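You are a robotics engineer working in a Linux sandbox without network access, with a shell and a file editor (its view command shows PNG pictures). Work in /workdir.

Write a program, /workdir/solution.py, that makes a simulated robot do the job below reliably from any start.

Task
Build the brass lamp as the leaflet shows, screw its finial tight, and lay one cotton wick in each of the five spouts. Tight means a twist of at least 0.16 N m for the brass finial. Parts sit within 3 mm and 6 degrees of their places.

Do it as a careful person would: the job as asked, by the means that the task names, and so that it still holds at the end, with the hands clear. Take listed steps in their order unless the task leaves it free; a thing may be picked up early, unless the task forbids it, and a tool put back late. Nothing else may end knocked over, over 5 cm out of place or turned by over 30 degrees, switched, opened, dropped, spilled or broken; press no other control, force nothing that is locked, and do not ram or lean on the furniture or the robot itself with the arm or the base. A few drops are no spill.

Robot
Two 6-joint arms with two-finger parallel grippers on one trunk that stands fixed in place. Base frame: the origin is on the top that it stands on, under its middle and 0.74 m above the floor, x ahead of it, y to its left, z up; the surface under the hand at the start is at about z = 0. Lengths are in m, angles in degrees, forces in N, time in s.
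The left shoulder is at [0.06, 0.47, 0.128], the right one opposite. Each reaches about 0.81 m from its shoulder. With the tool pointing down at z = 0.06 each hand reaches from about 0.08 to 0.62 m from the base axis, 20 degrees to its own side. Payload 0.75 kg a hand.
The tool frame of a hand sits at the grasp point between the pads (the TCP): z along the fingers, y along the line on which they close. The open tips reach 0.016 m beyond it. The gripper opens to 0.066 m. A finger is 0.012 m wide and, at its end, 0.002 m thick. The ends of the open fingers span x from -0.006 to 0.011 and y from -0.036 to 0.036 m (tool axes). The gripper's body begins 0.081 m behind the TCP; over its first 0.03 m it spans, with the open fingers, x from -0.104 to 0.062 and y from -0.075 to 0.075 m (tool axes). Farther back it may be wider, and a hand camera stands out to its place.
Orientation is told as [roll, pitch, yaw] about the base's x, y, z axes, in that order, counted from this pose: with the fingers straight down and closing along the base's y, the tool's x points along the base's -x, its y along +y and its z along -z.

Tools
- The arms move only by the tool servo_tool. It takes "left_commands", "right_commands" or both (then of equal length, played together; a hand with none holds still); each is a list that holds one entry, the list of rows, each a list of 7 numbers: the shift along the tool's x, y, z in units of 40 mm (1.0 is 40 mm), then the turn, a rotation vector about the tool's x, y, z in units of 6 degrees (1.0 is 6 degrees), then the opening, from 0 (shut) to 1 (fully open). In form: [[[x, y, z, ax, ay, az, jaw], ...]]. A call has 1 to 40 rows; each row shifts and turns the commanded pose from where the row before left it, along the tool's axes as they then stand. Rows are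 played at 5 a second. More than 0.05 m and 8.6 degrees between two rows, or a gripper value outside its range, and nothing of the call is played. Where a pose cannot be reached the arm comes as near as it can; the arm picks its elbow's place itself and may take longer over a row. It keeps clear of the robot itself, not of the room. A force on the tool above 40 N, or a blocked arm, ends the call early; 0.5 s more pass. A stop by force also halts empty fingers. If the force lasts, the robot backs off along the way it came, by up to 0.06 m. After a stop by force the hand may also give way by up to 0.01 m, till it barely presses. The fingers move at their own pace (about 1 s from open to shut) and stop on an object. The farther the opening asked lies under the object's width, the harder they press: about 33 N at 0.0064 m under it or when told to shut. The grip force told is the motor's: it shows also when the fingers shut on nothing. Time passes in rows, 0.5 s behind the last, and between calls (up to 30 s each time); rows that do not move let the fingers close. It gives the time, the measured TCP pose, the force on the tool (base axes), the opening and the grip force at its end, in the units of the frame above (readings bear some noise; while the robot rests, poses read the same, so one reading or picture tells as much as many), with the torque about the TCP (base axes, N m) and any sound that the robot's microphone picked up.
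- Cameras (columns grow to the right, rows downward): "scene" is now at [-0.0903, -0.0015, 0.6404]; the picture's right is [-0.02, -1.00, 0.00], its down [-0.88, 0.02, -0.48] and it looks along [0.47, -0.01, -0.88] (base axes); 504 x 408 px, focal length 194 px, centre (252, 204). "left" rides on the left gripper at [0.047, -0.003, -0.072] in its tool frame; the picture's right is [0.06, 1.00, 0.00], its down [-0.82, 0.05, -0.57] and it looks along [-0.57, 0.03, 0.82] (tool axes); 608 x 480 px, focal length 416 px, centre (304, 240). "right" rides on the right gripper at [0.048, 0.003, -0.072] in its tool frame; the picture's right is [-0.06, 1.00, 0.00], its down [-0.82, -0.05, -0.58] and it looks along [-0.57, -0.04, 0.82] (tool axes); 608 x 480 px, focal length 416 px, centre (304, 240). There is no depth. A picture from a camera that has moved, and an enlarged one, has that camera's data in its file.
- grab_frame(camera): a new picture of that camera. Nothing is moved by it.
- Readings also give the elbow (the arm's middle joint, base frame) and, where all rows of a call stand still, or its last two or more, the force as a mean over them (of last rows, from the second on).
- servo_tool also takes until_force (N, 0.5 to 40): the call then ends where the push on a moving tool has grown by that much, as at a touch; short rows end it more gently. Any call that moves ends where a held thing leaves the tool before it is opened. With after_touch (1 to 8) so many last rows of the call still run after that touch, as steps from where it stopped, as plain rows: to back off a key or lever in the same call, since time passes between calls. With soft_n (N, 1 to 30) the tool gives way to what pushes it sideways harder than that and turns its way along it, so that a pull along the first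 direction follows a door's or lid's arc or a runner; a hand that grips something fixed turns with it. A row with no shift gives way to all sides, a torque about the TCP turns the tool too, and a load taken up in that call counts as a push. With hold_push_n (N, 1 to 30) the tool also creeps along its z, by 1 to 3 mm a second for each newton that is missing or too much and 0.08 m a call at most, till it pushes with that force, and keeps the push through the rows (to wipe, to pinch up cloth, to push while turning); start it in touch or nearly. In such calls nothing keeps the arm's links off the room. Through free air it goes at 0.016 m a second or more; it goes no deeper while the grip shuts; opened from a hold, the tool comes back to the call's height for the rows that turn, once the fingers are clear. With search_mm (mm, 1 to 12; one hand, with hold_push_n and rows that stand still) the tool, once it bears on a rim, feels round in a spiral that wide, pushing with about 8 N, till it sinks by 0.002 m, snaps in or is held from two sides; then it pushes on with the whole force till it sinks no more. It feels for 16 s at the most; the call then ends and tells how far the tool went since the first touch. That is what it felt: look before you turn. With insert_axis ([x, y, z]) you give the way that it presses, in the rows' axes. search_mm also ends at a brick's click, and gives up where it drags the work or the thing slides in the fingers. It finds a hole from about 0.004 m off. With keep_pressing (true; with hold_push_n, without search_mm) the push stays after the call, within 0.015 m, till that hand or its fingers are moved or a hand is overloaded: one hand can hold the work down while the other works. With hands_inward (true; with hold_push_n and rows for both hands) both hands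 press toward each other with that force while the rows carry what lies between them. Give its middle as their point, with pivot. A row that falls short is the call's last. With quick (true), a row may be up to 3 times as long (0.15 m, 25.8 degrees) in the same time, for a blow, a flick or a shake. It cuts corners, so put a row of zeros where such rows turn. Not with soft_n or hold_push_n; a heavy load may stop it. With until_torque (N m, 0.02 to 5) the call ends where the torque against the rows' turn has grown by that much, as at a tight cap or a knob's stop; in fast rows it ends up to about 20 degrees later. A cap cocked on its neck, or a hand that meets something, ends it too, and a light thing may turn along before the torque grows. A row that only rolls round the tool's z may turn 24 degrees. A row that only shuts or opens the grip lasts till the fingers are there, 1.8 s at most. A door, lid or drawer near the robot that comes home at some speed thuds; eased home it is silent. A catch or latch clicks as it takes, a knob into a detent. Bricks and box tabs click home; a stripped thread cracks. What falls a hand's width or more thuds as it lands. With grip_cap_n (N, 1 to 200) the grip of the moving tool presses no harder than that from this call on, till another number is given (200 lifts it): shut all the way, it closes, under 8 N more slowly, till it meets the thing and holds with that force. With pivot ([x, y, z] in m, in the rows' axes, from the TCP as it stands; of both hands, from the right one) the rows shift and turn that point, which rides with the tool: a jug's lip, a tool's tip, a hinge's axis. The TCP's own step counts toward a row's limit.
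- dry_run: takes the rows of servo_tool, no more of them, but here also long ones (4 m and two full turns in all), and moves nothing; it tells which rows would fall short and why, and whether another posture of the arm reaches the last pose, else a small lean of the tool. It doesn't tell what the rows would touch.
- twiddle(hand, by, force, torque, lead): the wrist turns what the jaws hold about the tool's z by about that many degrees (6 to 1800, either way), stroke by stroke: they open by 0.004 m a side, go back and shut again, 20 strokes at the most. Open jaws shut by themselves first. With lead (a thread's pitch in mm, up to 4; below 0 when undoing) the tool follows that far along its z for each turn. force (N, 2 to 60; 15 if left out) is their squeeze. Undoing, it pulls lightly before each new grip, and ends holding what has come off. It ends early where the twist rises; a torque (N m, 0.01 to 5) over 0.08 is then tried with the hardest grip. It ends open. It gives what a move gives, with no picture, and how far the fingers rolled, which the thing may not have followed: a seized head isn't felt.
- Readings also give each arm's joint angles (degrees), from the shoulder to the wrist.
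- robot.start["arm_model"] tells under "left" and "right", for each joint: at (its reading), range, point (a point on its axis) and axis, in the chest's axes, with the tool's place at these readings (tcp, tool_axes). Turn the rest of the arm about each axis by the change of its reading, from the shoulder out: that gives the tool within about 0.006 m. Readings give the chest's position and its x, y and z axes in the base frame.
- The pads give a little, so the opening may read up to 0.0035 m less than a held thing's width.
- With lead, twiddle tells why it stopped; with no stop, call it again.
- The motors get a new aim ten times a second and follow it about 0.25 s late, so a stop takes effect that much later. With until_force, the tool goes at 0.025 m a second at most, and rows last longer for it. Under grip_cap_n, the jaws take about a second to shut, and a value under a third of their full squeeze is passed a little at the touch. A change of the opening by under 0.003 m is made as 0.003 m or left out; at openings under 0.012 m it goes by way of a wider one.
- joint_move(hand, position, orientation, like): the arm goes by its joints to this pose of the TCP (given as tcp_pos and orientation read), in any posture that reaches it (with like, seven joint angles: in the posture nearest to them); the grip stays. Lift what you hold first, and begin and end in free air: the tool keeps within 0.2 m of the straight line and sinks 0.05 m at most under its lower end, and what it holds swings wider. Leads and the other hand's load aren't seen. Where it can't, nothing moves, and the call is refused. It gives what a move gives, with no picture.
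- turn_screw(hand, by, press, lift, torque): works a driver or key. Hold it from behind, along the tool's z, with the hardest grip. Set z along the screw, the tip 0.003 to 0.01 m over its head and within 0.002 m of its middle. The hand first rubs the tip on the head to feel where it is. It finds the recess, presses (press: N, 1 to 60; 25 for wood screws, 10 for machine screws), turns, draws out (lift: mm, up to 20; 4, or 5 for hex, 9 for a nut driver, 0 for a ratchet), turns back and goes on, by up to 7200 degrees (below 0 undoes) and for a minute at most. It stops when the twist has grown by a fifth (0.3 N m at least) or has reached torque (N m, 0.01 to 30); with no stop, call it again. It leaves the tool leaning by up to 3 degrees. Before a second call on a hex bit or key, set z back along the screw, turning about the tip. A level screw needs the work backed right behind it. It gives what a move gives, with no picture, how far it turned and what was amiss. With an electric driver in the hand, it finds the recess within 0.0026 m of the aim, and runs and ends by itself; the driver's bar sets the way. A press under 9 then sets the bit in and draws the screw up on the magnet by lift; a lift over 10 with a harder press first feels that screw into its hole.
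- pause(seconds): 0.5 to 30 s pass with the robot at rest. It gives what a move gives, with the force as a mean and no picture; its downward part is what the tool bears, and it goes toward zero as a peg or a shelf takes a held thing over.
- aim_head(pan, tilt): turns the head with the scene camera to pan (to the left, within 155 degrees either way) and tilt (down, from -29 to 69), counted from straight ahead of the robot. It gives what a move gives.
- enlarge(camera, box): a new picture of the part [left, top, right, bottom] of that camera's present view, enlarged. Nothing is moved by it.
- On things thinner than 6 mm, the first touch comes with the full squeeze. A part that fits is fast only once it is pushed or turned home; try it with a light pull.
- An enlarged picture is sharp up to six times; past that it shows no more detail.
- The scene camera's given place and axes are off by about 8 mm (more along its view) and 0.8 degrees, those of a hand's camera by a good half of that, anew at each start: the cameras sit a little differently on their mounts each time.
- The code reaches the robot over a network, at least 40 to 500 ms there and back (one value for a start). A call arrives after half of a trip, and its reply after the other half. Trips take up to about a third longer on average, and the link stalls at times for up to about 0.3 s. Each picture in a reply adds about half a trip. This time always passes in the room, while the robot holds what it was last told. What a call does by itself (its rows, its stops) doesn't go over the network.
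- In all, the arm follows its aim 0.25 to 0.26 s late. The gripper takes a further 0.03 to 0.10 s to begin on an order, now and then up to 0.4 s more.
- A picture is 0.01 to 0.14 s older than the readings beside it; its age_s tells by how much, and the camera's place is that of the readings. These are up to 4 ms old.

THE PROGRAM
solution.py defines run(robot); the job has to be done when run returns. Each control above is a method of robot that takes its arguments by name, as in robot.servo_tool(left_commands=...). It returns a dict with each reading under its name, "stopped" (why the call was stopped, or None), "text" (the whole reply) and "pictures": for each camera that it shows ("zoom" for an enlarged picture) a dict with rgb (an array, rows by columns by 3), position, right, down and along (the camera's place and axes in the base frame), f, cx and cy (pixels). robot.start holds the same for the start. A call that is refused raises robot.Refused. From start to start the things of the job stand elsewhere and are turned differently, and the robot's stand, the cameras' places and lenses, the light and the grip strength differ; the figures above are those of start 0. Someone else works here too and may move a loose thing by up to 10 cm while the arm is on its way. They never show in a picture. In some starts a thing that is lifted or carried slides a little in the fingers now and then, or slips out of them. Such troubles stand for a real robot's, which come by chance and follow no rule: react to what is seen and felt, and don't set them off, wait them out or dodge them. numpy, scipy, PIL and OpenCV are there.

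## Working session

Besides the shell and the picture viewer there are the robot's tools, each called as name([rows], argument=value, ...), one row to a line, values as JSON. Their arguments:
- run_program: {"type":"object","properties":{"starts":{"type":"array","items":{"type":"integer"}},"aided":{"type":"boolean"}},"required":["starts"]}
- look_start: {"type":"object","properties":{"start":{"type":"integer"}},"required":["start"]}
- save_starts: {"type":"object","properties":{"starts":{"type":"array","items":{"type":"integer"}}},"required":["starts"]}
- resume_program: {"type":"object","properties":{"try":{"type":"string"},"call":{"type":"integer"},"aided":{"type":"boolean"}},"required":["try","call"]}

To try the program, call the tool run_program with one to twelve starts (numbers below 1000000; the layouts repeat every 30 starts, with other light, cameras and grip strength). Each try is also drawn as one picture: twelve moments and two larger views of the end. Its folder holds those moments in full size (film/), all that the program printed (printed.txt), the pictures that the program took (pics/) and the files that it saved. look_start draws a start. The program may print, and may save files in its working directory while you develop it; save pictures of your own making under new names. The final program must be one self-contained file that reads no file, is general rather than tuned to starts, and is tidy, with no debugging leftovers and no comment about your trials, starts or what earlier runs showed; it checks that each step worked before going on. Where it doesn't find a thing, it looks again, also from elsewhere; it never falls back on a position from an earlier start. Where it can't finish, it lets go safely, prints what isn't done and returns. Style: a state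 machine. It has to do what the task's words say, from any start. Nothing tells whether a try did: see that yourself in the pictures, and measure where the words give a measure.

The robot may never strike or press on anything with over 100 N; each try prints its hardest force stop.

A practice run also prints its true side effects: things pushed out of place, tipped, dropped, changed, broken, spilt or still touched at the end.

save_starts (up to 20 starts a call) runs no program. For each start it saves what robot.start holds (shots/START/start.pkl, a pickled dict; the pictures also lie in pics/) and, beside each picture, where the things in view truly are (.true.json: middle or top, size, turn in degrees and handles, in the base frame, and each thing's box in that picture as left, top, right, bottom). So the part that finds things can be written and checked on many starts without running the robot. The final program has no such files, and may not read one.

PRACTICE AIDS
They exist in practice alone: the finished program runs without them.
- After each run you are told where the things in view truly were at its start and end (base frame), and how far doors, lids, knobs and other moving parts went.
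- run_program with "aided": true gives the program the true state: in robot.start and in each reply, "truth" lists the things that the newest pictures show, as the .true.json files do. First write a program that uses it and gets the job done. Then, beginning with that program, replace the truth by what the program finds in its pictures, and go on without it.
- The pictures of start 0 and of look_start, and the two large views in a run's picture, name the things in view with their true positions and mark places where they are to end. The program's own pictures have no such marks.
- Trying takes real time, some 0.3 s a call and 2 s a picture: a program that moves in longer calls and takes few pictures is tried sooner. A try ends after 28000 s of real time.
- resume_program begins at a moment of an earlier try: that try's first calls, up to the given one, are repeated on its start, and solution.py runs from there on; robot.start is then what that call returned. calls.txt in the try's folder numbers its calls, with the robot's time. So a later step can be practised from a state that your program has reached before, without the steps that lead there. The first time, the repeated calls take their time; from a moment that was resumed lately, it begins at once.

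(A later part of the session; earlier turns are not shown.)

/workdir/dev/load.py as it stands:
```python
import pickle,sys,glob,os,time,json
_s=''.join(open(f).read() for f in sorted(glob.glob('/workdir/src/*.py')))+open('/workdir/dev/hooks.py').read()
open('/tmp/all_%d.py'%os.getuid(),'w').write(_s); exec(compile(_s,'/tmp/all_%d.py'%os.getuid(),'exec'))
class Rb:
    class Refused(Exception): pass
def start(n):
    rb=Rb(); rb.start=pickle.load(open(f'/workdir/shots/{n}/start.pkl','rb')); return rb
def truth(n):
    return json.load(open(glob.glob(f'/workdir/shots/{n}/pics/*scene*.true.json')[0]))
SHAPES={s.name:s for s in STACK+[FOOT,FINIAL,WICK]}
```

```bash
cd /workdir; cat src/b_picture.py src/f_find.py
```

```text
# ---------------------------------------------------------------------------- pictures

def ramp(value, low, high):
    return np.clip((value - low) / (high - low), 0, 1)


def redness(rgb):
    return np.log((rgb[..., 0] + 6) / (rgb[..., 1] + 6))


def yellowness(rgb):
    return np.log((rgb[..., 1] + 6) / (rgb[..., 2] + 6))


def is_brass(rgb):
    return ramp(yellowness(rgb), 0.3, 0.5)


def is_board(rgb):
    return ramp(redness(rgb), 0.26, 0.38) * ramp(yellowness(rgb), 0.45, 0.33)


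def is_pale(rgb):
    return (ramp(rgb[..., 1], 45, 70) * ramp(redness(rgb), 0.3, 0.2)
            * ramp(yellowness(rgb), 0.5, 0.38))


def board_edge(inner, outer):
    return is_board(inner) * is_pale(outer)


def finger_edge(inner, outer):
    inner, outer = inner.max(-1), outer.max(-1)
    return ramp(inner, 75, 55) * ramp(outer - inner, 15, 35)


def brass_edge(inner, outer):
    return (0.1 + 0.9 * is_brass(inner)) * (1 - 0.85 * is_brass(outer))


def cotton_edge(inner, outer):
    return (0.1 + 0.9 * is_pale(inner)) * (1 - 0.85 * is_pale(outer))


def hole_edge(inner, outer):
    return ramp(outer[..., 1] / (inner[..., 1] + 4), 1.2, 1.8) * ramp(yellowness(outer), 0.1, 0.3)


class Picture:
    """An image with its lens data and the camera's pose (axes: right, down, along)."""

    def __init__(self, data):
        self.rgb = cv2.GaussianBlur(np.asarray(data["rgb"], np.float32), (0, 0), 0.7)
        self.size = np.array(self.rgb.shape[1::-1])
        self.f = data["f"]
        self.centre = np.array([data["cx"], data["cy"]]) - 0.5
        u, _, v = np.linalg.svd(np.column_stack([data["right"], data["down"], data["along"]]))
        self.told = Pose(np.array(data["position"], float), u @ v)
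        self.pose = self.told

    def local(self, points):
        return (points - self.pose.p) @ self.pose.R

    def project(self, points):
        c = self.local(points)
        return self.centre + self.f * c[..., :2] / np.maximum(c[..., 2:], 1e-3)

    def ray(self, pixels):
        xy = (np.asarray(pixels, float) - self.centre) / self.f
        return unit(np.concatenate([xy, np.ones_like(xy[..., :1])], -1)) @ self.pose.R.T

    def on_level(self, pixels, z):
        """Where the rays through these pixels meet the height z."""
        ray = self.ray(pixels)
        return self.pose.p + ray * (z - self.pose.p[2]) / np.minimum(ray[..., 2:], -1e-3)

    def shows(self, points, margin=3):
        pixels = self.project(points)
        return np.all((pixels > margin) & (pixels < self.size - 1 - margin), -1)

    def scale(self, point):
        """Pixels per metre at that point."""
        return self.f / max(self.local(point)[2], 0.01)

    def sample(self, pixels):
        grid = np.asarray(pixels, np.float32)
        grid = grid.reshape(len(grid), -1, 2)
        colours = cv2.remap(self.rgb, grid[..., 0], grid[..., 1], cv2.INTER_LINEAR,
                            borderMode=cv2.BORDER_REPLICATE)
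        return colours.reshape(np.shape(pixels)[:-1] + (3,))

    def across(self, points, normals):
        """Image directions across an outline, and pixels gained that way per metre moved."""
        c = self.local(points)
        direction = unit((normals @ self.pose.R)[:, :2])
        lean = -np.sum(direction * c[:, :2], -1, keepdims=True) / c[:, 2:]
        return direction, self.f / c[:, 2:] * np.hstack([direction, lean]) @ self.pose.R.T

    def edges(self, points, normals, judge, reach):
        """Offsets (pixels, outward) of the best colour step near each outline point."""
        steps = np.arange(-math.ceil(reach) - 3, math.ceil(reach) + 3.1, 0.5)
        direction, _ = self.across(points, normals)
        pixels = self.project(points)[:, None] + direction[:, None] * steps[:, None]
        strip = self.sample(pixels)
        logs = np.log(strip + 12)
        score = (np.minimum(norm(logs[:, 8:-4] - logs[:, 4:-8]), 1.5)
                 * judge(strip[:, 1:-11], strip[:, 11:-1])
                 * np.all((pixels[:, 6:-6] > 3) & (pixels[:, 6:-6] < self.size - 4), -1))
        best = np.argmax(score * (1 - 0.4 * (steps[6:-6] / (reach + 1)) ** 2), 1)
        rows = np.arange(len(points))[:, None]
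        window = best[:, None] + np.arange(1, 12)
        colours = strip[rows, window]
        slope = np.sum(np.diff(colours, axis=1) * unit(colours[:, 8] - colours[:, 2])[:, None], -1)
        slope = np.maximum(slope - 0.35 * slope.max(1, keepdims=True), 1e-6)
        offset = np.sum(slope * (steps[window[:, :-1]] + 0.25), 1) / slope.sum(1)
        return offset, ramp(score[rows[:, 0], best], 0.06, 0.25)


def sight_normals(eye, points, tangents, outward):
    """Outward normals of the planes through the eye and each piece of an edge."""
    normals = unit(np.cross(points - eye, tangents))
    return normals * np.sign(np.sum(normals * outward, -1, keepdims=True) + 1e-12)


@dataclass
class Fit:
    """A fitted pose, with the information that the pictures gave and how well they agree."""
    pose: Pose
    information: np.ndarray
    pull: np.ndarray
    support: float
    count: int


def fit_outline(outline, pictures, pose, prior, reaches, anchor=None, trust=40):
    """Moves a model until its outline lies on the pictures' edges.

    outline(picture, pose) yields (points, normals, judge) groups. prior is a 6x6
    information matrix that ties the pose to anchor. reaches are the search widths, in
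    pixels, of the successive rounds. A group counts as at most trust independent points.
    """
    anchor = anchor or pose
    for reach in reaches:
        slopes, offsets, weights, found = [np.zeros((0, 6))], [[]], [[]], [[]]
        for picture in pictures:
            for points, normals, judge in outline(picture, pose):
                seen = picture.shows(points)
                if seen.any():
                    points, normals = points[seen], normals[seen]
                    offset, strength = picture.edges(points, normals, judge, reach)
                    gain = picture.across(points, normals)[1]
                    slopes.append(np.hstack([gain, np.cross(points - pose.p, gain)]))
                    offsets.append(offset)
                    weights.append(strength * min(1, trust / len(points)) / 0.7 ** 2)
                    found.append(strength)
        slopes, offsets, weights, found = map(np.concatenate, (slopes, offsets, weights, found))
        drift, step = anchor.minus(pose), np.zeros(6)
        for width in np.geomspace(reach, max(0.8, reach / 5), 5):
            agreed = weights / (1 + ((offsets - slopes @ step) / width) ** 2) ** 2
            information = slopes.T @ (agreed[:, None] * slopes)
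            step = np.linalg.solve(information + prior,
                                   slopes.T @ (agreed * offsets) + prior @ drift)
        pose = pose.nudged(step)
    misses = offsets - slopes @ step
    close = found * ramp(np.abs(misses), 2.2, 1.0)
    return Fit(pose, information, slopes.T @ (agreed * misses),
               float(close.sum() / max(len(close), 1)), len(close))


def spread(shift, tilt):
    """A prior with these standard deviations of position and orientation."""
    return np.diag(np.concatenate([np.ones(3) / shift, np.ones(3) / tilt]) ** 2)


# ---------------------------------------------------------------------------- the board

BOARD_HALF = np.array([0.14, 0.29])
BOARD_TOP, BOARD_ROUNDING = 0.012, 0.0035
RAIL_TOP, RAIL_OFFSET, RAIL_HALF = 0.02, 0.017, np.array([0.003, 0.09, 0.02])


def board_outline(picture, board):
    eye = board.inverse().at(picture.pose.p)
    for side in (X, -X, Y, -Y):
        along = np.cross(UP, side)
        depth, length = abs(side[:2] @ BOARD_HALF), abs(along[:2] @ BOARD_HALF)
        height = BOARD_ROUNDING if eye @ side > depth else BOARD_TOP - BOARD_ROUNDING
        points = (side * (depth - BOARD_ROUNDING) + UP * height
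                  + np.outer(np.arange(-length + 0.01, length - 0.005, 0.006), along))
        points = points[unit(eye - points)[:, 2] > 0.36]
        normals = sight_normals(eye, points, along, side)
        yield board.apply(points + BOARD_ROUNDING * normals), normals @ board.R.T, board_edge


def find_board(picture):
    """The board's pose from the largest red area, or None."""
    red = ndimage.binary_opening(is_board(picture.rgb) > 0.5)
    rows, columns = np.nonzero(red)
    points = picture.on_level(np.column_stack([columns, rows]), BOARD_TOP)
    red[rows, columns] = norm(points - [0.3, 0, 0]) < 0.55
    labels, count = ndimage.label(red)
    if count == 0:
        return None
    rows, columns = np.nonzero(labels == np.argmax(np.bincount(labels.ravel())[1:]) + 1)
    points = picture.on_level(np.column_stack([columns, rows]), BOARD_TOP)[:, :2]
    middle, sides, angle = cv2.minAreaRect(points.astype(np.float32))
    if np.abs(np.sort(sides) - 2 * BOARD_HALF).max() > 0.06:
        return None
    angle = angle * DEG + (math.pi / 2 if sides[0] > sides[1] else 0)
    return Pose.upright([*middle, 0], wrap(2 * angle) / 2)


def sight_board(picture, board, doubt, reaches):
    """Fits the board in a picture; doubt is that of the camera's place and direction."""
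    about_camera = Pose(picture.pose.p, np.eye(3))
    offset = about_camera.inverse() @ board
    return fit_outline(lambda picture, pose: board_outline(picture, pose @ offset), [picture],
                       about_camera, spread(*doubt), reaches, trust=12)


def corrected_camera(picture, fit):
    """The camera pose at which the fitted model would be where it truly is."""
    return Pose(picture.pose.p, np.eye(3)) @ fit.pose.inverse() @ picture.pose


# ---------------------------------------------------------------------------- finding things

def fit_part(shape, picture, pose, prior, search, screen=None):
    """Fits a part within a search distance; screen holds balls that may hide some of it."""
    def outline(picture, pose):
        for points, normals, judge in shape.outline(picture, pose):
            seen = slice(None) if screen is None else ~hidden_by(screen, picture.pose.p, points)
            yield points[seen], normals[seen], judge

    scale = picture.scale(pose.p)
    widest, finest = max(search * scale, 4), max(0.5 * MM * scale, 3)
    reaches = np.geomspace(widest, finest, 2 + int(math.log2(1 + widest / finest)))
    return fit_outline(outline, [picture], pose, prior, [*reaches, finest])


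def bore_shows(shape, picture, pose):
    """How plainly a dark bore shows where the pose has one (0 to 1)."""
    for points, _, judge in shape.face_edges(pose.inverse().at(picture.pose.p)):
        if judge is hole_edge:
            rim = pose.apply(points)
            inner, outer = (picture.sample(picture.project(rim.mean(0) + size * (rim - rim.mean(0))))
                            for size in (0.5, 1.6))
            return hole_edge(inner, outer).mean()
    return 0.0


def fit_resting(shape, picture, pose, world, search):
    """The best fit of a part that lies on the board, on the table or across an edge."""
    way = unit(pose.at(shape.middle) - picture.pose.p)
    starts, edge = [(pose, 0.3 * DEG)], world.nearest_edge(shape, world.rested(shape, pose, way))
    if edge is not None:
        middle = Pose(pose.at(shape.middle), np.eye(3))
        starts += [(middle @ Pose(np.zeros(3), turn(edge, lean * DEG)) @ middle.inverse() @ pose, 6 * DEG)
                   for lean in (0, -20, 20)]
    fits = []
    for pose, lean in starts:
        prior = spread(np.array([search, search, 0.7 * MM]), np.array([lean, lean, 15 * DEG]))
        for width in (search, search / 3):
            fit = fit_part(shape, picture, world.rested(shape, pose, way), prior, width)
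            pose = fit.pose
        fits.append(Part(shape, pose, fit.support + 0.15 * bore_shows(shape, picture, pose)
                         - 0.07 * (lean > 1 * DEG)))
        if fits[0].score > 0.95:
            break
    return max(fits, key=lambda part: part.score)


def brass_blobs(picture, world, known):
    """The brass areas of the work area, less the known parts: (corner, mask, spot) of each."""
    mask = is_brass(picture.rgb) > 0.5
    for part in known:
        mask &= part.shape.paint(picture, part.pose, np.zeros(mask.shape, np.uint8)) == 0
    mask[rows, columns] = world.in_work_area(picture.on_level(np.column_stack([columns, rows]), 0.02))
    labels, _ = ndimage.label(ndimage.binary_opening(ndimage.binary_fill_holes(mask), iterations=2))
    for label, box in enumerate(ndimage.find_objects(labels), 1):
        corner, blob = np.array([box[1].start, box[0].start]), labels[box] == label
        yield corner, blob, picture.on_level(corner + np.argwhere(blob).mean(0)[::-1], 0.025)


def match_silhouettes(picture, corner, blob, spot, shapes):
    """The shapes and resting poses whose silhouettes best match a brass area."""
    scale = picture.scale(spot)
    zoom, border, area = min(1.0, 700 / scale), int(0.012 * scale), blob.sum() / scale ** 2
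    padded = cv2.resize(np.pad(blob, border).astype(np.float32), None, fx=zoom, fy=zoom,
                        interpolation=cv2.INTER_AREA)
    matches = []
    for shape in shapes:
        half = int(1.35 * math.hypot(shape.radius, shape.height / 2) * scale * zoom) + 4
        for axes in shape.resting_axes() if area > shape.radius * shape.height else ():
            pose = Pose(spot - axes @ shape.middle, axes)
            inside = shape.paint(picture, pose, np.zeros((2 * half + 1,) * 2, np.uint8), zoom,
                                 picture.project(spot) - half / zoom)
            around = cv2.dilate(inside, np.ones((5, 5), np.uint8)) - inside
            kernel = inside / inside.sum() - 0.6 * around / max(around.sum(), 1)
            response = cv2.filter2D(padded, -1, kernel, borderType=cv2.BORDER_CONSTANT)
            _, score, _, place = cv2.minMaxLoc(response)
            middle = picture.on_level((np.array(place) + 0.5) / zoom - 0.5 + corner - border, 0.025)
            matches.append(Part(shape, pose.shifted(middle - spot), score + 0.04 * (axes[2, 2] > 0.99)))
    kept = []
    for match in sorted(matches, key=lambda match: -match.score):
        if match.score > max(0.55, kept[0].score - 0.15 if kept else 0) and len(kept) < 6 and all(
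                other.shape is not match.shape or angle_between(match.pose.axis, other.pose.axis) > 0.7
                for other in kept):
            kept.append(match)
    return kept


def recognise(pictures, shapes, world, known=()):
    """Finds at most one part of each shape among the brass things in these pictures."""
    found = []
    for least in (0.8, 0.68, 0.58):
        missing = [shape for shape in shapes if all(part.shape is not shape for part in found)]
        candidates, spots = [], []
        for picture in pictures if missing else ():
            for corner, blob, spot in brass_blobs(picture, world, [*known, *found]):
                whole = corner.min() > 1 and np.all(corner + blob.shape[::-1] < picture.size - 1)
                if any(norm(spot - other) < 0.01 for other in spots) or (least > 0.7 and not whole):
                    continue
                spots += [spot] * bool(whole)
                for match in match_silhouettes(picture, corner, blob, spot, missing):
                    part = fit_resting(match.shape, picture, match.pose, world, 4 * MM)
                    part.score = 0.6 * part.score + 0.4 * match.score
                    candidates.append((part, picture))
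        for part, picture in sorted(candidates, key=lambda entry: -entry[0].score):
            taken, own = np.zeros((2, *picture.rgb.shape[:2]), np.uint8)
            for other in found:
                other.shape.paint(picture, other.pose, taken)
            part.shape.paint(picture, part.pose, own)
            if (part.score > least and (own & taken).sum() < 0.4 * own.sum()
                    and all(other.shape is not part.shape for other in found)):
                found.append(part)
    return found


def is_cotton(rgb):
    return (rgb[..., 1] > 70) & (redness(rgb) < 0.2) & (yellowness(rgb) < 0.3)


def find_wicks(picture, world):
    """The wicks that lie on the board."""
    mask = is_cotton(picture.rgb) & ~ndimage.binary_dilation(
        ndimage.binary_opening(is_brass(picture.rgb) > 0.5, iterations=2), iterations=2)
    local = world.on_board(picture.on_level(np.column_stack([columns, rows]), BOARD_TOP))
    mask[rows, columns] = np.all(np.abs(local[:, :2]) < BOARD_HALF - 2 * MM, 1)
    labels, _ = ndimage.label(ndimage.binary_closing(mask, iterations=2))
    for label, box in enumerate(ndimage.find_objects(labels), 1):
        rows, columns = np.nonzero(labels[box] == label)
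        if len(rows) < 40:
            continue
        pixels = np.column_stack([columns + box[1].start, rows + box[0].start])
        on_rails = (world.rails is None
                    or world.rails_distance(picture.on_level(pixels.mean(0), RAIL_TOP)) < RAIL_OFFSET)
        height = (RAIL_TOP if on_rails else BOARD_TOP) + WICK.radius
        points = picture.on_level(pixels, height)
        centre = points.mean(0)
        along = np.linalg.eigh(np.cov(points.T))[1][:, 2]
        ends = np.percentile((points - centre) @ along, [0.5, 99.5])
        width = np.std((points - centre) @ np.cross(UP, along))
        if (abs(np.ptp(ends) - WICK.height) < 0.009 and 1.1 * MM < width < 3 * MM
                and norm(flat(centre - world.foot.pose.p)) > FOOT.radius):
            yield Part(WICK, Pose.along(centre + (ends.mean() - WICK.height / 2) * along, along))


def rod_offset(picture, foot, heights, search, screen):
    """How far aside the rod stands in a picture: direction, distance and edge strength."""
    aside = unit(np.cross(foot + heights[0] * UP - picture.pose.p, UP))
    step = 0.1 * MM
    offsets = np.arange(-round(search / step) - 40, round(search / step) + 41) * step
    points = foot + np.arange(*heights, 0.25 * MM)[:, None, None] * UP + offsets[:, None] * aside
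    points = points[picture.shows(points).all(1)
                    & ~hidden_by(screen, picture.pose.p, points[:, len(offsets) // 2])]
    if len(points) < 16:
        return aside, 0.0, 0.0
    strip = ndimage.uniform_filter1d(np.log(picture.sample(picture.project(points)) + 12), 8, axis=0)
    edges = np.sqrt(np.minimum(norm(strip[:, 4:] - strip[:, :-4]), 0.3)).mean(0) ** 2
    half = round((THREAD_RADIUS if heights[0] > ROD_TOP - 1.5 * THREAD_LENGTH else ROD_RADIUS) / step)
    pairs = ndimage.gaussian_filter1d(np.sqrt(edges[2 * half:] * edges[:-2 * half]), 1.5)
    best = np.argmax(pairs)
    return aside, offsets[best + half + 2], pairs[best]
```

```bash
cd /workdir; cat dev/hooks.py dev/build.py dev/mock.py dev/mockall.sh dev/rec.py dev/ex8.py dev/ex_base.py; ls; ls tries 2>/dev/null | head -30
```

```text
import pickle, time, traceback, types, zlib, base64
KEPT, CLOCK, SNAPS = [], [None], []
np.set_printoptions(precision=2, suppress=True, linewidth=220)
def log(*args):
    print("[%3d %5.0f]" % (CLOCK[0].calls, CLOCK[0].time) if CLOCK[0] else "", *[("%.2f" % a if isinstance(a, (float, np.floating)) else a) for a in args])
def _plain(v):
    if isinstance(v, Pose): return ("Pose", v.p, v.R)
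    if isinstance(v, Picture): return ("Picture", v.call, v.pose.p, v.pose.R)
    return v
def keep(**entry):
    KEPT.append({k: _plain(v) for k, v in entry.items()} | {"call": CLOCK[0].calls if CLOCK[0] else 0})
def freeze(v, memo):
    if isinstance(v, Shape): return ("@shape", v.name)
    if isinstance(v, types.MethodType): return ("@method", v.__name__)
    if type(v).__name__ in ("Recorder", "Rb"): return ("@robot",)
    if globals().get(type(v).__name__) is type(v) and hasattr(v, "__dict__"):
        if id(v) in memo: return ("@ref", id(v))
        memo[id(v)] = v
        return ("@obj", id(v), type(v).__name__, {k: freeze(x, memo) for k, x in v.__dict__.items() if k != "rgb"})
    if isinstance(v, dict): return ("@dict", [(freeze(k, memo), freeze(x, memo)) for k, x in v.items() if not (isinstance(k, str) and k in ("pictures", "truth"))])
    if isinstance(v, (list, tuple, set)): return ("@" + type(v).__name__, [freeze(x, memo) for x in v])
    return v
def thaw(v, robot, memo):
    if not isinstance(v, tuple): return v
    if v[0] == "@shape": return next(s for s in [FOOT, WICK, *SEATS] if s.name == v[1])
    if v[0] == "@method": return getattr(next(iter(memo.values())), v[1], None)
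    if v[0] == "@robot": return robot
    if v[0] == "@ref": return memo[v[1]]
    if v[0] == "@obj":
        memo[v[1]] = o = object.__new__(globals()[v[2]])
        for k, x in v[3].items(): o.__dict__[k] = thaw(x, robot, memo)
        return o
    if v[0] == "@dict": return {thaw(k, robot, memo): thaw(x, robot, memo) for k, x in v[1]}
    return dict(list=list, tuple=tuple, set=set)[v[0][1:]](thaw(x, robot, memo) for x in v[1])
def snap(job, label):
    log("STATE", label)
    if CLOCK[0]: SNAPS.append((CLOCK[0].calls, label, zlib.compress(pickle.dumps(freeze(job, {})))))
_init = Picture.__init__
def _picture(self, data):
    _init(self, data); self.call = CLOCK[0].calls if CLOCK[0] else 0
Picture.__init__ = _picture
def true_of(reply, name):
    return [(t["centre"], t["yaw"], t["tilt"], t["foot_top_z"][1]) for t in reply.get("truth") or [] if name in t["name"]]
RESUME = None
class Recorder:
    def __init__(self, robot):
        self.robot, self.start, self.Refused, self.calls, self.time, self.record = robot, robot.start, robot.Refused, 0, 0, []
        if RESUME: self.calls = RESUME[0]; self.record = [("replayed", {}, "replayed")] * RESUME[0]
    def __getattr__(self, name):
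        def call(**args):
            self.calls += 1
            try: reply = getattr(self.robot, name)(**args)
            except self.Refused as e:
                self.record.append((name, args, "refused: " + str(e))); raise
            self.time = reply.get("time", self.time)
            slim = dict(reply); slim["pictures"] = {c: {k: v for k, v in p.items() if k != "rgb"} for c, p in reply.get("pictures", {}).items()}
            self.record.append((name, args, slim))
            if "heard" in reply.get("text", "") or reply.get("stopped"): log("   TEXT", name, [l for l in reply["text"].split("\n") if "heard" in l or "stopped" in l])
            return reply
        return call
def run(robot):
    CLOCK[0] = rec = Recorder(robot)
    try:
        JOB[0] = thaw(pickle.loads(zlib.decompress(base64.b64decode(RESUME[2]))), rec, {}) if RESUME else Job(rec)
        main(JOB[0])
    except Exception:
        print(traceback.format_exc())
    finally:
        snap(JOB[0], "end")
        pickle.dump(dict(start=None if RESUME else robot.start, record=rec.record, kept=KEPT, snaps=SNAPS), open("rec.pkl", "wb"))
JOB = [None]
def main(job):
    job.run(getattr(job, RESUME[1])) if RESUME else job.run(job.orient)
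"""build.py [final] [extra.py ...] [RUN@CALL[@state]]"""
import glob,sys,pickle,base64
s=''.join(open(f).read() for f in sorted(glob.glob('/workdir/src/*.py')))
if 'final' in sys.argv:
    s=''.join(l for l in s.splitlines(True) if not l.rstrip().endswith('# dev'))
else:
    s+=open('/workdir/dev/hooks.py').read()
    for extra in sys.argv[1:]:
        if '@' in extra:
            tag,call,*state=extra.split('@'); d=glob.glob(f'/workdir/runs/{tag}*')[0]
            snaps=pickle.load(open(d+'/rec.pkl','rb'))['snaps']
            c,label,data=[x for x in snaps if x[0]==int(call)][-1]
            label=state[0] if state else label
            s+=f'\nRESUME = {(c,label,base64.b64encode(data).decode())!r}\n'; print('resume',d,c,label)
        else: s+='\n'+open(extra).read()
compile(s,'solution.py','exec'); open('/workdir/solution.py','w').write(s); print(len(s.splitlines()),'lines')
"""Offline stand-in for the robot: exact kinematics, crude pictures, simple gripping. mock.py [fault=..] N ..."""
exec(open('/workdir/dev/t14.py').read().split("if __name__")[0])
BOX=lambda lo,hi: np.array([[x,y,z] for x in(lo[0],hi[0]) for y in(lo[1],hi[1]) for z in(lo[2],hi[2])])
class Mock:
    class Refused(Exception): pass
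    def __init__(s,n,faults=()):
        s.start=start(n).start; s.W=true_world(n); s.time=0; s.faults=faults; s.rng=np.random.default_rng(n); s.tight=False
        s.arms={h:Arm(s,h) for h in('left','right')}; s.lens={c:Picture(d) for c,d in s.start['pictures'].items()}
        for a in s.arms.values(): a.cmd=a.linkage.forward(a.command); a.w=0.066; a.part=None; a.rel=None
        s.depth=None; s.picks=0; s.sounds=[]
        for sh in SEATS:
            if not any(p.shape is sh for p in s.W.loose):
                spots,_=free_spots(s.W,Part(sh,ORIGIN),None); s.W.loose.append(Part(sh,Pose.upright(spots[-1]))); print('  (mock put',sh.name,')')
    def parts(s): return s.W.loose+s.W.built+[a.part for a in s.arms.values() if a.part]
    def reply(s,stopped=None):
        r=dict(stopped=stopped,text='',time=s.time,pictures={})
        for h,a in s.arms.items():
            T=a.linkage.forward(a.q); R=T.R@FINGERS_DOWN
            r[h+'_tcp_pos']=T.p.round(4).tolist(); r[h+'_orientation']=np.degrees([math.atan2(R[2,1],R[2,2]),-math.asin(R[2,0]),math.atan2(R[1,0],R[0,0])]).round(1).tolist()
            r[h+'_width']=a.w; r[h+'_grip_force']=25. if a.part else 0.; r[h+'_contact_force']=[0,0,0]; r[h+'_moment']=[0,0,0]
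        return r
    def go(s,a):
        c=a.linkage.inverse(a.cmd); assert np.isfinite(c).all(),'out of reach'
        lo,hi=a.band(c); a.q=np.clip(a.q,c+lo,c+hi); W=s.W
        if not a.part: return
        T=a.linkage.forward(a.q); p=a.part; new=T@a.rel; sh=p.shape; off=norm(flat(new.p-W.rod(0))); floor=None; stop=None
        if sh is FINIAL and (s.depth is not None or off<1.5*MM and new.p[2]<ROD_TOP):
            d=rotation_vector(new.R@p.pose.R.T)[2]; s.depth=(s.depth or 0)-d/2/math.pi*PITCH
            if s.depth>ROD_TOP-SEATS[FINIAL]: s.depth=ROD_TOP-SEATS[FINIAL]; s.tight=True; stop='the torque rose'
            floor=ROD_TOP-max(s.depth,0)
            if s.depth<=0.1*MM and new.p[2]>ROD_TOP or s.depth<0: s.depth=None; floor=max(ROD_TOP,new.p[2])
            a.q=a.linkage.inverse(T.shifted((floor-new.p[2])*UP))
        elif sh is not WICK and 1.2*MM<off<sh.profile[0,0] and p.pose.p[2]>ROD_TOP-1*MM>new.p[2]-1*MM:
            a.q=a.linkage.inverse(T.shifted((ROD_TOP-new.p[2])*UP))
        p.pose=a.linkage.forward(a.q)@a.rel
        return stop
    def release(s,a):
        p,W=a.part,s.W; a.part=None; off=norm(flat(p.pose.p-W.rod(0))); up=lambda z:Pose(W.rod(z),swing(p.pose.axis,UP*np.sign(p.pose.axis[2]))@p.pose.R)
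        if p.shape is FINIAL and s.depth is not None: p.pose=up(ROD_TOP-s.depth); W.built.append(p)
        elif p.shape is WICK and W.placed(DISH) and norm(flat(p.middle-W.rod(0)))<0.07:
            W.built.append(p); seats=W.placed(DISH).pose@WICK_SEATS; k=np.argmin(norm(seats.at(WICK.middle)-p.middle)); print('  (mock wick miss',(p.middle-seats[k].at(WICK.middle))/MM,')')
        elif p.shape is not WICK and abs(p.pose.axis[2])>0.9 and norm(flat(p.middle-W.rod(0)))<3*MM and p.middle[2]-p.shape.height/2<ROD_TOP:
            p.pose=Pose(W.rod(SEATS[p.shape]),p.pose.R if p.pose.axis[2]>0 else p.pose.R@turn(X,math.pi)); p.pose=up(SEATS[p.shape]); W.built.append(p)
        else:
            if norm(flat(p.middle-W.rod(0)))<0.09: p.pose=p.pose.shifted(flat(free_spots(W,p,None)[0][0]-p.middle))
            tilt=angle_between(p.pose.axis,UP); rests=np.concatenate([p.shape.rests,math.pi-p.shape.rests]) if p.shape.reversible else p.shape.rests
            t=rests[np.argmin(abs(rests-tilt))]; ax=math.cos(t)*UP+math.sin(t)*unit(flat(p.pose.axis)+1e-9); R=swing(p.pose.axis,ax)@p.pose.R
            p.pose=W.rested(p.shape,Pose(p.middle-R@p.shape.middle,R)); W.loose.append(p)
    def jaw(s,a,w):
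        if a.part:
            if w>a.w: s.release(a); a.w=w
            return
        T=a.linkage.forward(a.q)
        if w<a.w:
            ys=np.arange(-a.w/2,a.w/2,0.25*MM)
            for p in s.W.loose+[b for b in s.W.built if b.shape in(FINIAL,WICK)]:
                ins=np.array([p.shape.distance(p.pose.inverse().apply(T.apply(np.array([3.1*MM,0,z*MM])+np.outer(ys,Y))))<=0 for z in(15,13,11,9,7)]).any(0)
                if ins.sum()>3 and np.ptp(ys[ins])>w:
                    a.w=np.ptp(ys[ins])-0.3*MM; a.part=p; (s.W.loose if p in s.W.loose else s.W.built).remove(p)
                    p.pose=p.pose.shifted(-(ys[ins].max()+ys[ins].min())/2*flat(T.R[:,1])); a.rel=T.inverse()@p.pose; s.picks+=1; s.rows=0; return
        a.w=w
    def servo_tool(s,left_commands=None,right_commands=None,quick=False,**o):
        a=s.arms['left' if left_commands else 'right']; rows=np.array((left_commands or right_commands)[0]); s.time+=0.7
        assert 1<=len(rows)<=40 and np.isfinite(rows).all()
        for r in rows:
            assert norm(r[:3])*0.04<0.05*(3 if quick else 1) and norm(r[3:6])*6<8.6*(3 if quick else 1) and 0<=r[6]<=1
            a.cmd=a.cmd@Pose(r[:3]*0.04,rotation(r[3:6]*6*DEG)); stop=s.go(a); s.jaw(a,r[6]*0.066); s.time+=0.2
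            if a.part:
                s.rows+=1
                if ('drop%d'%s.picks) in s.faults and s.rows==14: s.release(a); a.w=0; print('  (mock drop)'); return s.reply('the held thing left the tool')
            T=a.linkage.forward(a.q); gap=s.W.gaps(moved_balls(T,hand_balls(a.w))).min(-1)
            if gap.min()<-2.5*MM: print('  (mock touch',a.name,gap/MM,')')
            if stop and 'until_torque' in o: a.cmd=T; return s.reply(stop)
        return s.reply()
    def joint_move(s,hand,position,orientation,like):
        a=s.arms[hand]; r,p,y=np.radians(orientation); a.cmd=Pose(np.array(position),turn(UP,y)@turn(Y,p)@turn(X,r)@FINGERS_DOWN); s.go(a); s.time+=1.5; return s.reply()
    def pause(s,seconds): s.time+=seconds; return s.reply()
    def aim_head(s,pan,tilt): return s.reply()
    def grab_frame(s,camera): return s.enlarge(camera,None)
    def enlarge(s,camera,box):
        L=s.lens[camera]; a=s.arms.get(camera); pose=a.linkage.forward(a.q)@a.calibration.told_mount if a else L.told
        b=box or [0,0,*L.size]; k=L.size[0]/(b[2]-b[0]); size=(L.size[0],int(round((b[3]-b[1])*k))); c=(L.centre+0.5-b[:2])*k
        d=dict(rgb=np.zeros((size[1]*2,size[0]*2,3),np.uint8),position=pose.p,right=pose.R[:,0],down=pose.R[:,1],along=pose.R[:,2],f=L.f*k*2,cx=c[0]*2,cy=c[1]*2)
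        pic=Picture(d); im=np.zeros_like(d['rgb']); im[:]=(215,205,175); W=s.W
        def fill(pts,col):
            if pic.local(pts)[:,2].min()>0.004: cv2.fillConvexPoly(im,cv2.convexHull(np.int32(np.clip(pic.project(pts),-2e4,2e4)*8)),col,shift=3)
        for x in np.arange(-0.14,0.139,0.04):
            for y in np.arange(-0.29,0.289,0.058): fill(W.board.apply(BOX((max(x-1e-3,-.1392),max(y-1e-3,-.2892),0.001),(min(x+.04,.1392),min(y+.058,.2892),0.011))),(125,62,50))
        for x in(-1,1): fill(W.board.apply(W.rails+x*RAIL_OFFSET*X+BOX((-.003,-.09,.012),(.003,.09,.02))),(70,40,30))
        items=[]; T=W.foot.pose
        for p in [W.foot]+s.parts():
            for i,l in enumerate(p.shape.lumps()):
                g=1-0.12*(i%2); pts=p.pose.apply(l); items.append((pts,(235,232,220) if p.shape is WICK else (200*g,160*g,60*g)))
            if p.shape is not WICK and p is not W.foot:
                for z,r,sg in((0,p.shape.holes[0],-1),(p.shape.floor,p.shape.holes[1],1)):
                    if r and sg*(p.pose.inverse().at(pose.p)[2]-z)>0: items.append((p.pose.apply(r*heading(np.arange(16)*math.pi/8)+z*UP),(40,30,12),-0.02 if p not in W.built else 0))
        top=max([0.044]+[p.pose.p[2]+p.shape.floor for p in W.built if p.shape is not WICK])
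        for z in np.arange(top,ROD_TOP-1e-4,0.002):
            if not any(p.shape is not WICK and p.shape.distance(p.pose.inverse().at(W.rod(z+0.001)))<=0 for p in s.parts()):
                r=THREAD_RADIUS if z>ROD_TOP-THREAD_LENGTH else ROD_RADIUS; ring=r*heading(np.arange(16)*math.pi/8)
                items.append((np.vstack([ring+W.rod(z),ring+W.rod(min(z+.002,ROD_TOP))]),(130,100,35),-0.03))
        for b in s.arms.values():
            for side in(-1,1):
                f=np.vstack([FINGER,FINGER[[0,4]]*[1,0,1]+[0,.012,0]]); items.append((b.linkage.forward(b.q).apply((f+[0,b.w/2,0])*[1,side,1]),(25,25,28),-0.008))
        for it in sorted(items,key=lambda it:-norm(it[0].mean(0)-pose.p)-(it[2] if len(it)>2 else 0)): fill(it[0],it[1])
        d.update(rgb=cv2.resize(im,size,interpolation=cv2.INTER_AREA),f=L.f*k,cx=c[0],cy=c[1]); s.last=d['rgb']; s.time+=0.2
        if os.environ.get('PICS'): cv2.imwrite('/tmp/mock/%03d.png'%CLOCK[0].calls,d['rgb'][...,::-1])
        return dict(stopped=None,text='',pictures={'zoom' if box else camera:d})
if __name__=='__main__':
    os.makedirs('/tmp/mock',exist_ok=True); os.chdir('/tmp/mock')
    for extra in [a for a in sys.argv[1:] if a.endswith('.py')]: exec(open('/workdir/'+extra).read())
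    for n in [int(a) for a in sys.argv[1:] if a.isdigit()]:
        m=Mock(n,sys.argv[1:]); t0=time.time(); KEPT.clear(); SNAPS.clear(); run(m)
        print('RESULT',n,'built',len(m.W.built),'tight',m.tight,'loose',[p.shape.name for p in m.W.loose],'time %.0f cpu %.0f calls %d'%(m.time,time.time()-t0,CLOCK[0].calls),flush=True)
#!/bin/bash
# mockall.sh N ... : runs the mock on these layouts one after another
for n in "$@"; do OMP_NUM_THREADS=1 nice -n 15 timeout 900 python /workdir/dev/mock.py $n > /tmp/mk_$n.txt 2>&1; done
exec(open('/workdir/dev/load.py').read())
sys.path.insert(0,'/workdir/dev')
from mont import mont
from PIL import Image
class Run:
    def __init__(self,tag):
        self.dir=glob.glob(f'/workdir/runs/{tag}*')[0]; d=pickle.load(open(self.dir+'/rec.pkl','rb'))
        self.start,self.record,self.kept,self.state,self.snaps=d['start'],d['record'],d['kept'],d.get('state'),d.get('snaps')
        files=sorted(f for f in glob.glob(self.dir+'/pics/*.png') if not os.path.basename(f).startswith('000'))
        files.sort(key=lambda f:int(os.path.basename(f).split('_')[0]))
        calls=[i+1 for i,r in enumerate(self.record) if not isinstance(r[2],str) and r[2].get('pictures')]
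        self.files=dict(zip(calls,files[len(files)-len(calls):]))
    def data(self,call):
        p=dict(list(self.record[call-1][2]['pictures'].values())[0]); p['rgb']=np.array(Image.open(self.files[call]).convert('RGB')); return p
    def picture(self,entry):
        _,call,p,R=entry; pic=Picture(self.data(call)); pic.pose=Pose(p,R); return pic
    def job(self,call=1e9):
        return thaw(pickle.loads(zlib.decompress([x for x in self.snaps if x[0]<=call][-1][2])),Rb(),{})
    def arms(self):
        rb=Rb(); rb.start=self.start; arms={h:Arm(rb,h) for h in('left','right')}
        for h in arms:
            arms[h].calibration.told_mount=Pose(*self.state['mount'][h]); arms[h].calibration.set(self.state['cal'][h])
        return arms
    def show(self,calls,cols=3,scale=1.0,out='/workdir/pics/a.png'):
        ims=[]
        for c in calls:
            a=self.record[c-1][1]; rgb=self.data(c)['rgb']
            rgb=(255*(rgb/255)**0.75).astype(np.uint8)
            ims.append(rgb if a.get('camera')=='scene' else np.ascontiguousarray(rgb[::-1,::-1]))
        mont(ims,out,cols,scale,['%d %s'%(c,self.record[c-1][1].get('camera')) for c in calls])
P=lambda e:Pose(e[1],e[2])
def draw(p,groups,flip=True,k=1):
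    im=cv2.resize((255*(p.rgb/255)**0.7).astype(np.uint8),None,fx=k,fy=k,interpolation=cv2.INTER_CUBIC)
    for pts,n,j in groups:
        for u in p.project(pts): cv2.circle(im,tuple(np.int32((u+0.5)*k*8-4).tolist()),12,(0,255,255) if j is brass_edge else (0,255,0),-1,cv2.LINE_AA,3)
    return np.ascontiguousarray(im[::-1,::-1]) if flip else im
if __name__=='__main__':
    r=Run(sys.argv[1])
    if len(sys.argv)>2: r.show([int(c) for c in sys.argv[2].split(',')],int(sys.argv[3]) if len(sys.argv)>3 else 3,float(sys.argv[4]) if len(sys.argv)>4 else 1)
    else: print(list(r.files))
def world_of(r):
    s=r.state; W=World(Pose(*s['board'])); W.rails=s['rails']; mk=lambda t:Part(SHAPES[t[0]],Pose(t[1],t[2]))
    W.foot=mk(s['foot']); W.loose=[mk(t) for t in s['loose']]; W.built=[mk(t) for t in s['built']]; return W
def main(job):
    x = round(job.robot.start["left_tcp_pos"][1], 3)
    mode = "bare" if x in (0.121, 0.137, 0.136, 0.21) else "wicks" if x in (0.343, 0.17, 0.215) else "full"
    log("MODE", mode)
    choose = Job.choose
    def chosen(self):
        w = self.world
        if mode == "bare":
            placed = w.placed
            w.placed = lambda shape: True if shape in STACK else placed(shape)
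            try: return choose(self)
            finally: del w.placed
        if mode == "wicks" and w.placed(SLEEVE) and w.empty_seats():
            if not getattr(self, "dish_found", 0): self.find_dish(); self.dish_found = 1
            placed, self.tight = w.placed, True
            w.placed = lambda shape: True if shape is FINIAL else placed(shape)
            try: return choose(self)
            finally: del w.placed; self.tight = False
        return choose(self)
    chosen.__name__ = "choose"
    Job.choose = chosen
    try: job.run(job.orient)
    finally: Job.choose = choose
class Ex:
    def __init__(s, robot):
        s.robot=robot; s.r=robot.start; s.jaw={h:robot.start[h+"_width"]/0.066 for h in ("left","right")}; s.log=[]; s.n=0
    def pose(s,h): return np.array(s.r[h+"_tcp_pos"]), from_rpy(s.r[h+"_orientation"])
    def q(s,h): return np.radians(s.r[h+"_joint angles"])[J]
    def rows(s,h,p1,R1,step=0.04,turn=8.0,n=None,p0=None,Ra=None):
        if p0 is None: p0,Ra=s.pose(h)
        w=rvec(Ra.T@R1)
        n=n or max(1,math.ceil(np.linalg.norm(p1-p0)/step),math.ceil(np.degrees(np.linalg.norm(w))/turn))
        out=[]
        for i in range(n):
            Ri=Ra@rotv(w*i/n)
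            out.append([*(Ri.T@(p1-p0)/n/0.04),*(np.degrees(w)/n/6),min(1,s.jaw[h])])
        return [[float(x) for x in r] for r in out]
    def play(s,h,rows,**kw):
        for i in range(0,len(rows),40):
            s.r=s.robot.servo_tool(**{h+"_commands":[rows[i:i+40]]},**kw)
            if s.r["stopped"]: print("stopped",s.r["stopped"]); break
        return s.r
    def go(s,h,p,R,fine=1,**kw):
        p=np.array(p,float)
        s.play(h,s.rows(h,p,R),**kw)
        for _ in range(fine):
            s.play(h,s.rows(h,p,R))
        a,B=s.pose(h)
        if np.linalg.norm(a-p)>0.025: print("go",h,"err",np.round((a-p)*1000,1),np.round(np.degrees(rvec(B@R.T)),1),s.r[h+"_joint angles"])
    def grip(s,h,w,**kw):
        s.jaw[h]=w/0.066
        return s.play(h,[[0,0,0,0,0,0,s.jaw[h]]],**kw)
    def keep(s,tag,cam,r,pic):
        s.log.append(dict(tag=tag,cam=cam,pic=pic,truth=r.get("truth"),state={k:v for k,v in s.r.items() if k not in("pictures","truth","text","arm_model")}))
        return pic
    def snap(s,cam,tag=""):
        r=s.robot.grab_frame(camera=cam); return s.keep(tag,cam,r,r["pictures"][cam])
    def zoom(s,cam,box,tag=""):
        r=s.robot.enlarge(camera=cam,box=[int(b) for b in box]); return s.keep(tag,cam,r,r["pictures"]["zoom"])
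    def zoom_at(s,cam,pic,P,half,tag=""):
        d=np.array(P)-pic["position"]; z=d@pic["along"]
        u=pic["cx"]+pic["f"]*(d@pic["right"])/z; v=pic["cy"]+pic["f"]*(d@pic["down"])/z
        H,W=pic["rgb"].shape[:2]; h=min(pic["f"]*half/z,H/2); w=h*W/H
        u=np.clip(u,w,W-w); v=np.clip(v,h,H-h)
        return s.zoom(cam,[u-w,v-h,u+w,v+h],tag)
    def look(s,h,P,d,yaw,elev,fine=1,via=None):
        R=tool(yaw,55.2-elev); along=R@unit([-0.57,0,0.82])
        p=np.array(P)-d*along-R@np.array([0.047,0,-0.072])
        if via is not None:
            a,B=s.pose(h)
            if a[2]<via-0.005: s.go(h,[a[0],a[1],via],B,0)
            s.go(h,[p[0],p[1],max(via,p[2])],R,0)
        s.go(h,p,R,fine)
    def truth(s,name,r=None):
        return [t for t in (r or s.robot.start)["truth"] if name in t["name"]]
    def save(s): pickle.dump(s.log,open("log.pkl","wb"))
dev
lay.py
lay.txt
pics
runs
shots
solution.py
src
start0
```

```bash
cd /workdir; cat dev/t26.py; ls runs | tail -14; grep -h "seated" runs/015*/printed.txt | awk '{$1="";$2="";print}' | cut -c1-60 | paste - - - | column -t | head -40
```

```text
exec(open('/workdir/dev/load.py').read())
np.set_printoptions(precision=3,suppress=True,linewidth=250)
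M=pickle.load(open('/tmp/moves.pkl','rb')); rb=start(0); arms={h:Arm(rb,h) for h in('left','right')}
seqs={}; last={}
for m in M:
    key=(m['s'],m['h']); fresh=key not in last or np.abs(last[key]-m['C'][0]).max()>1e-6; last[key]=m['C'][-1]
    seqs.setdefault(key,[])
    if fresh: seqs[key].append(None)
    if not m['free'] or m['state'] in('screw','start_finial') or (m['state']=='thread' and norm(m['C'][-1]-m['C'][0])<25*DEG and m['still']!=2): continue
    L=arms[m['h']].linkage; C=m['C'][-8:]; mass=SHAPES[m['held']].mass if m['held'] else 0
    q=m['q0'] if len(m['C'])<=8 else C[0]
    T=L.forward(m['q1']); J=np.array([L.forward(m['q1']+1e-5*e).minus(T)/1e-5 for e in np.eye(6)]).T
    S=np.eye(6); S[:3,3:]=np.cross(np.eye(3),T.p).T*-1; S[:3,3:]=np.array([np.cross(e,T.p) for e in np.eye(3)]).T   # world twist -> tool twist
    F=np.eye(6); F[:3,3:]=np.array([np.cross(e,T.R@FINGERTIP) for e in np.eye(3)]).T
    seqs[key].append(dict(C=C,q0=q,q1=m['q1'],t=L.weight_torques(C,mass),t0=L.weight_torques(C,0),J=J,Ji=np.linalg.solve(J,S),JS=np.linalg.solve(S,J),F=F@J,small=len(m['C'])<=8))
def replay(SAG,ST,DR,g,gw,off=0):
    E=[];K=[]
    for seq in seqs.values():
        w=np.zeros(6)
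        for m in seq:
            if m is None: G=np.zeros(6); continue
            d=m['Ji']@G; q=m['q0']; f=ST+DR*np.abs(m['t'])+w; mid=m['C']+d+SAG*m['t']+off
            for lo,hi in zip(mid-f,mid+f): q=np.clip(q,lo,hi)
            r=m['q1']-q; E.append(m['F']@r); K.append(m['small']); r=np.clip(r,-2*DEG,2*DEG)
            way=np.where(q<=lo+1e-9,1,np.where(q>=hi-1e-9,-1,0))
            G=G+g*(m['JS']@r); w=w-gw*way*r
    return np.array(E),np.array(K)
def rep(name,*a):
    E,K=replay(*a); print(name,'rms',np.sqrt((E[:,:3]**2).mean(0))/MM,'pct',np.percentile(norm(E[:,:3])/MM,[50,75,90,97]),'small',np.percentile(norm(E[K,:3])/MM,[50,75,90,97]))
SAG=np.array([0,.205,.098,.88,.34,0])*DEG; ST=np.array([.144,.526,.357,.13,.25,.22])*DEG; DR=np.array([0,.09,.026,0,0,0])*DEG
for g in(0,.2,.35,.5,.7): rep('g %.2f'%g,SAG,ST,DR,g,0)
for gw in(.03,.08): rep('gw %.2f'%gw,SAG,ST,DR,.35,gw)
def un(x): return np.r_[0,x[:4],0]*DEG,x[4:10]*DEG,np.r_[0,x[10:12],0,0,0]*DEG,x[12],x[13]
def fun(x):
    E,_=replay(*un(x)); return np.c_[E[:,:3]/MM,E[:,3:]/DEG*2].ravel()
x=least_squares(fun,np.r_[SAG[1:5]/DEG,ST/DEG,DR[1:3]/DEG,.35,.03],loss='soft_l1',f_scale=1.5,diff_step=1e-2,max_nfev=12).x
print(x); rep('fit',*un(x))
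010_start0
010_start4
011_start0
012_start0
013_start4
014_start4
015_start0
015_start1
015_start11
015_start13
015_start18
015_start2
015_start4
015_start7bash: column: command not found
```

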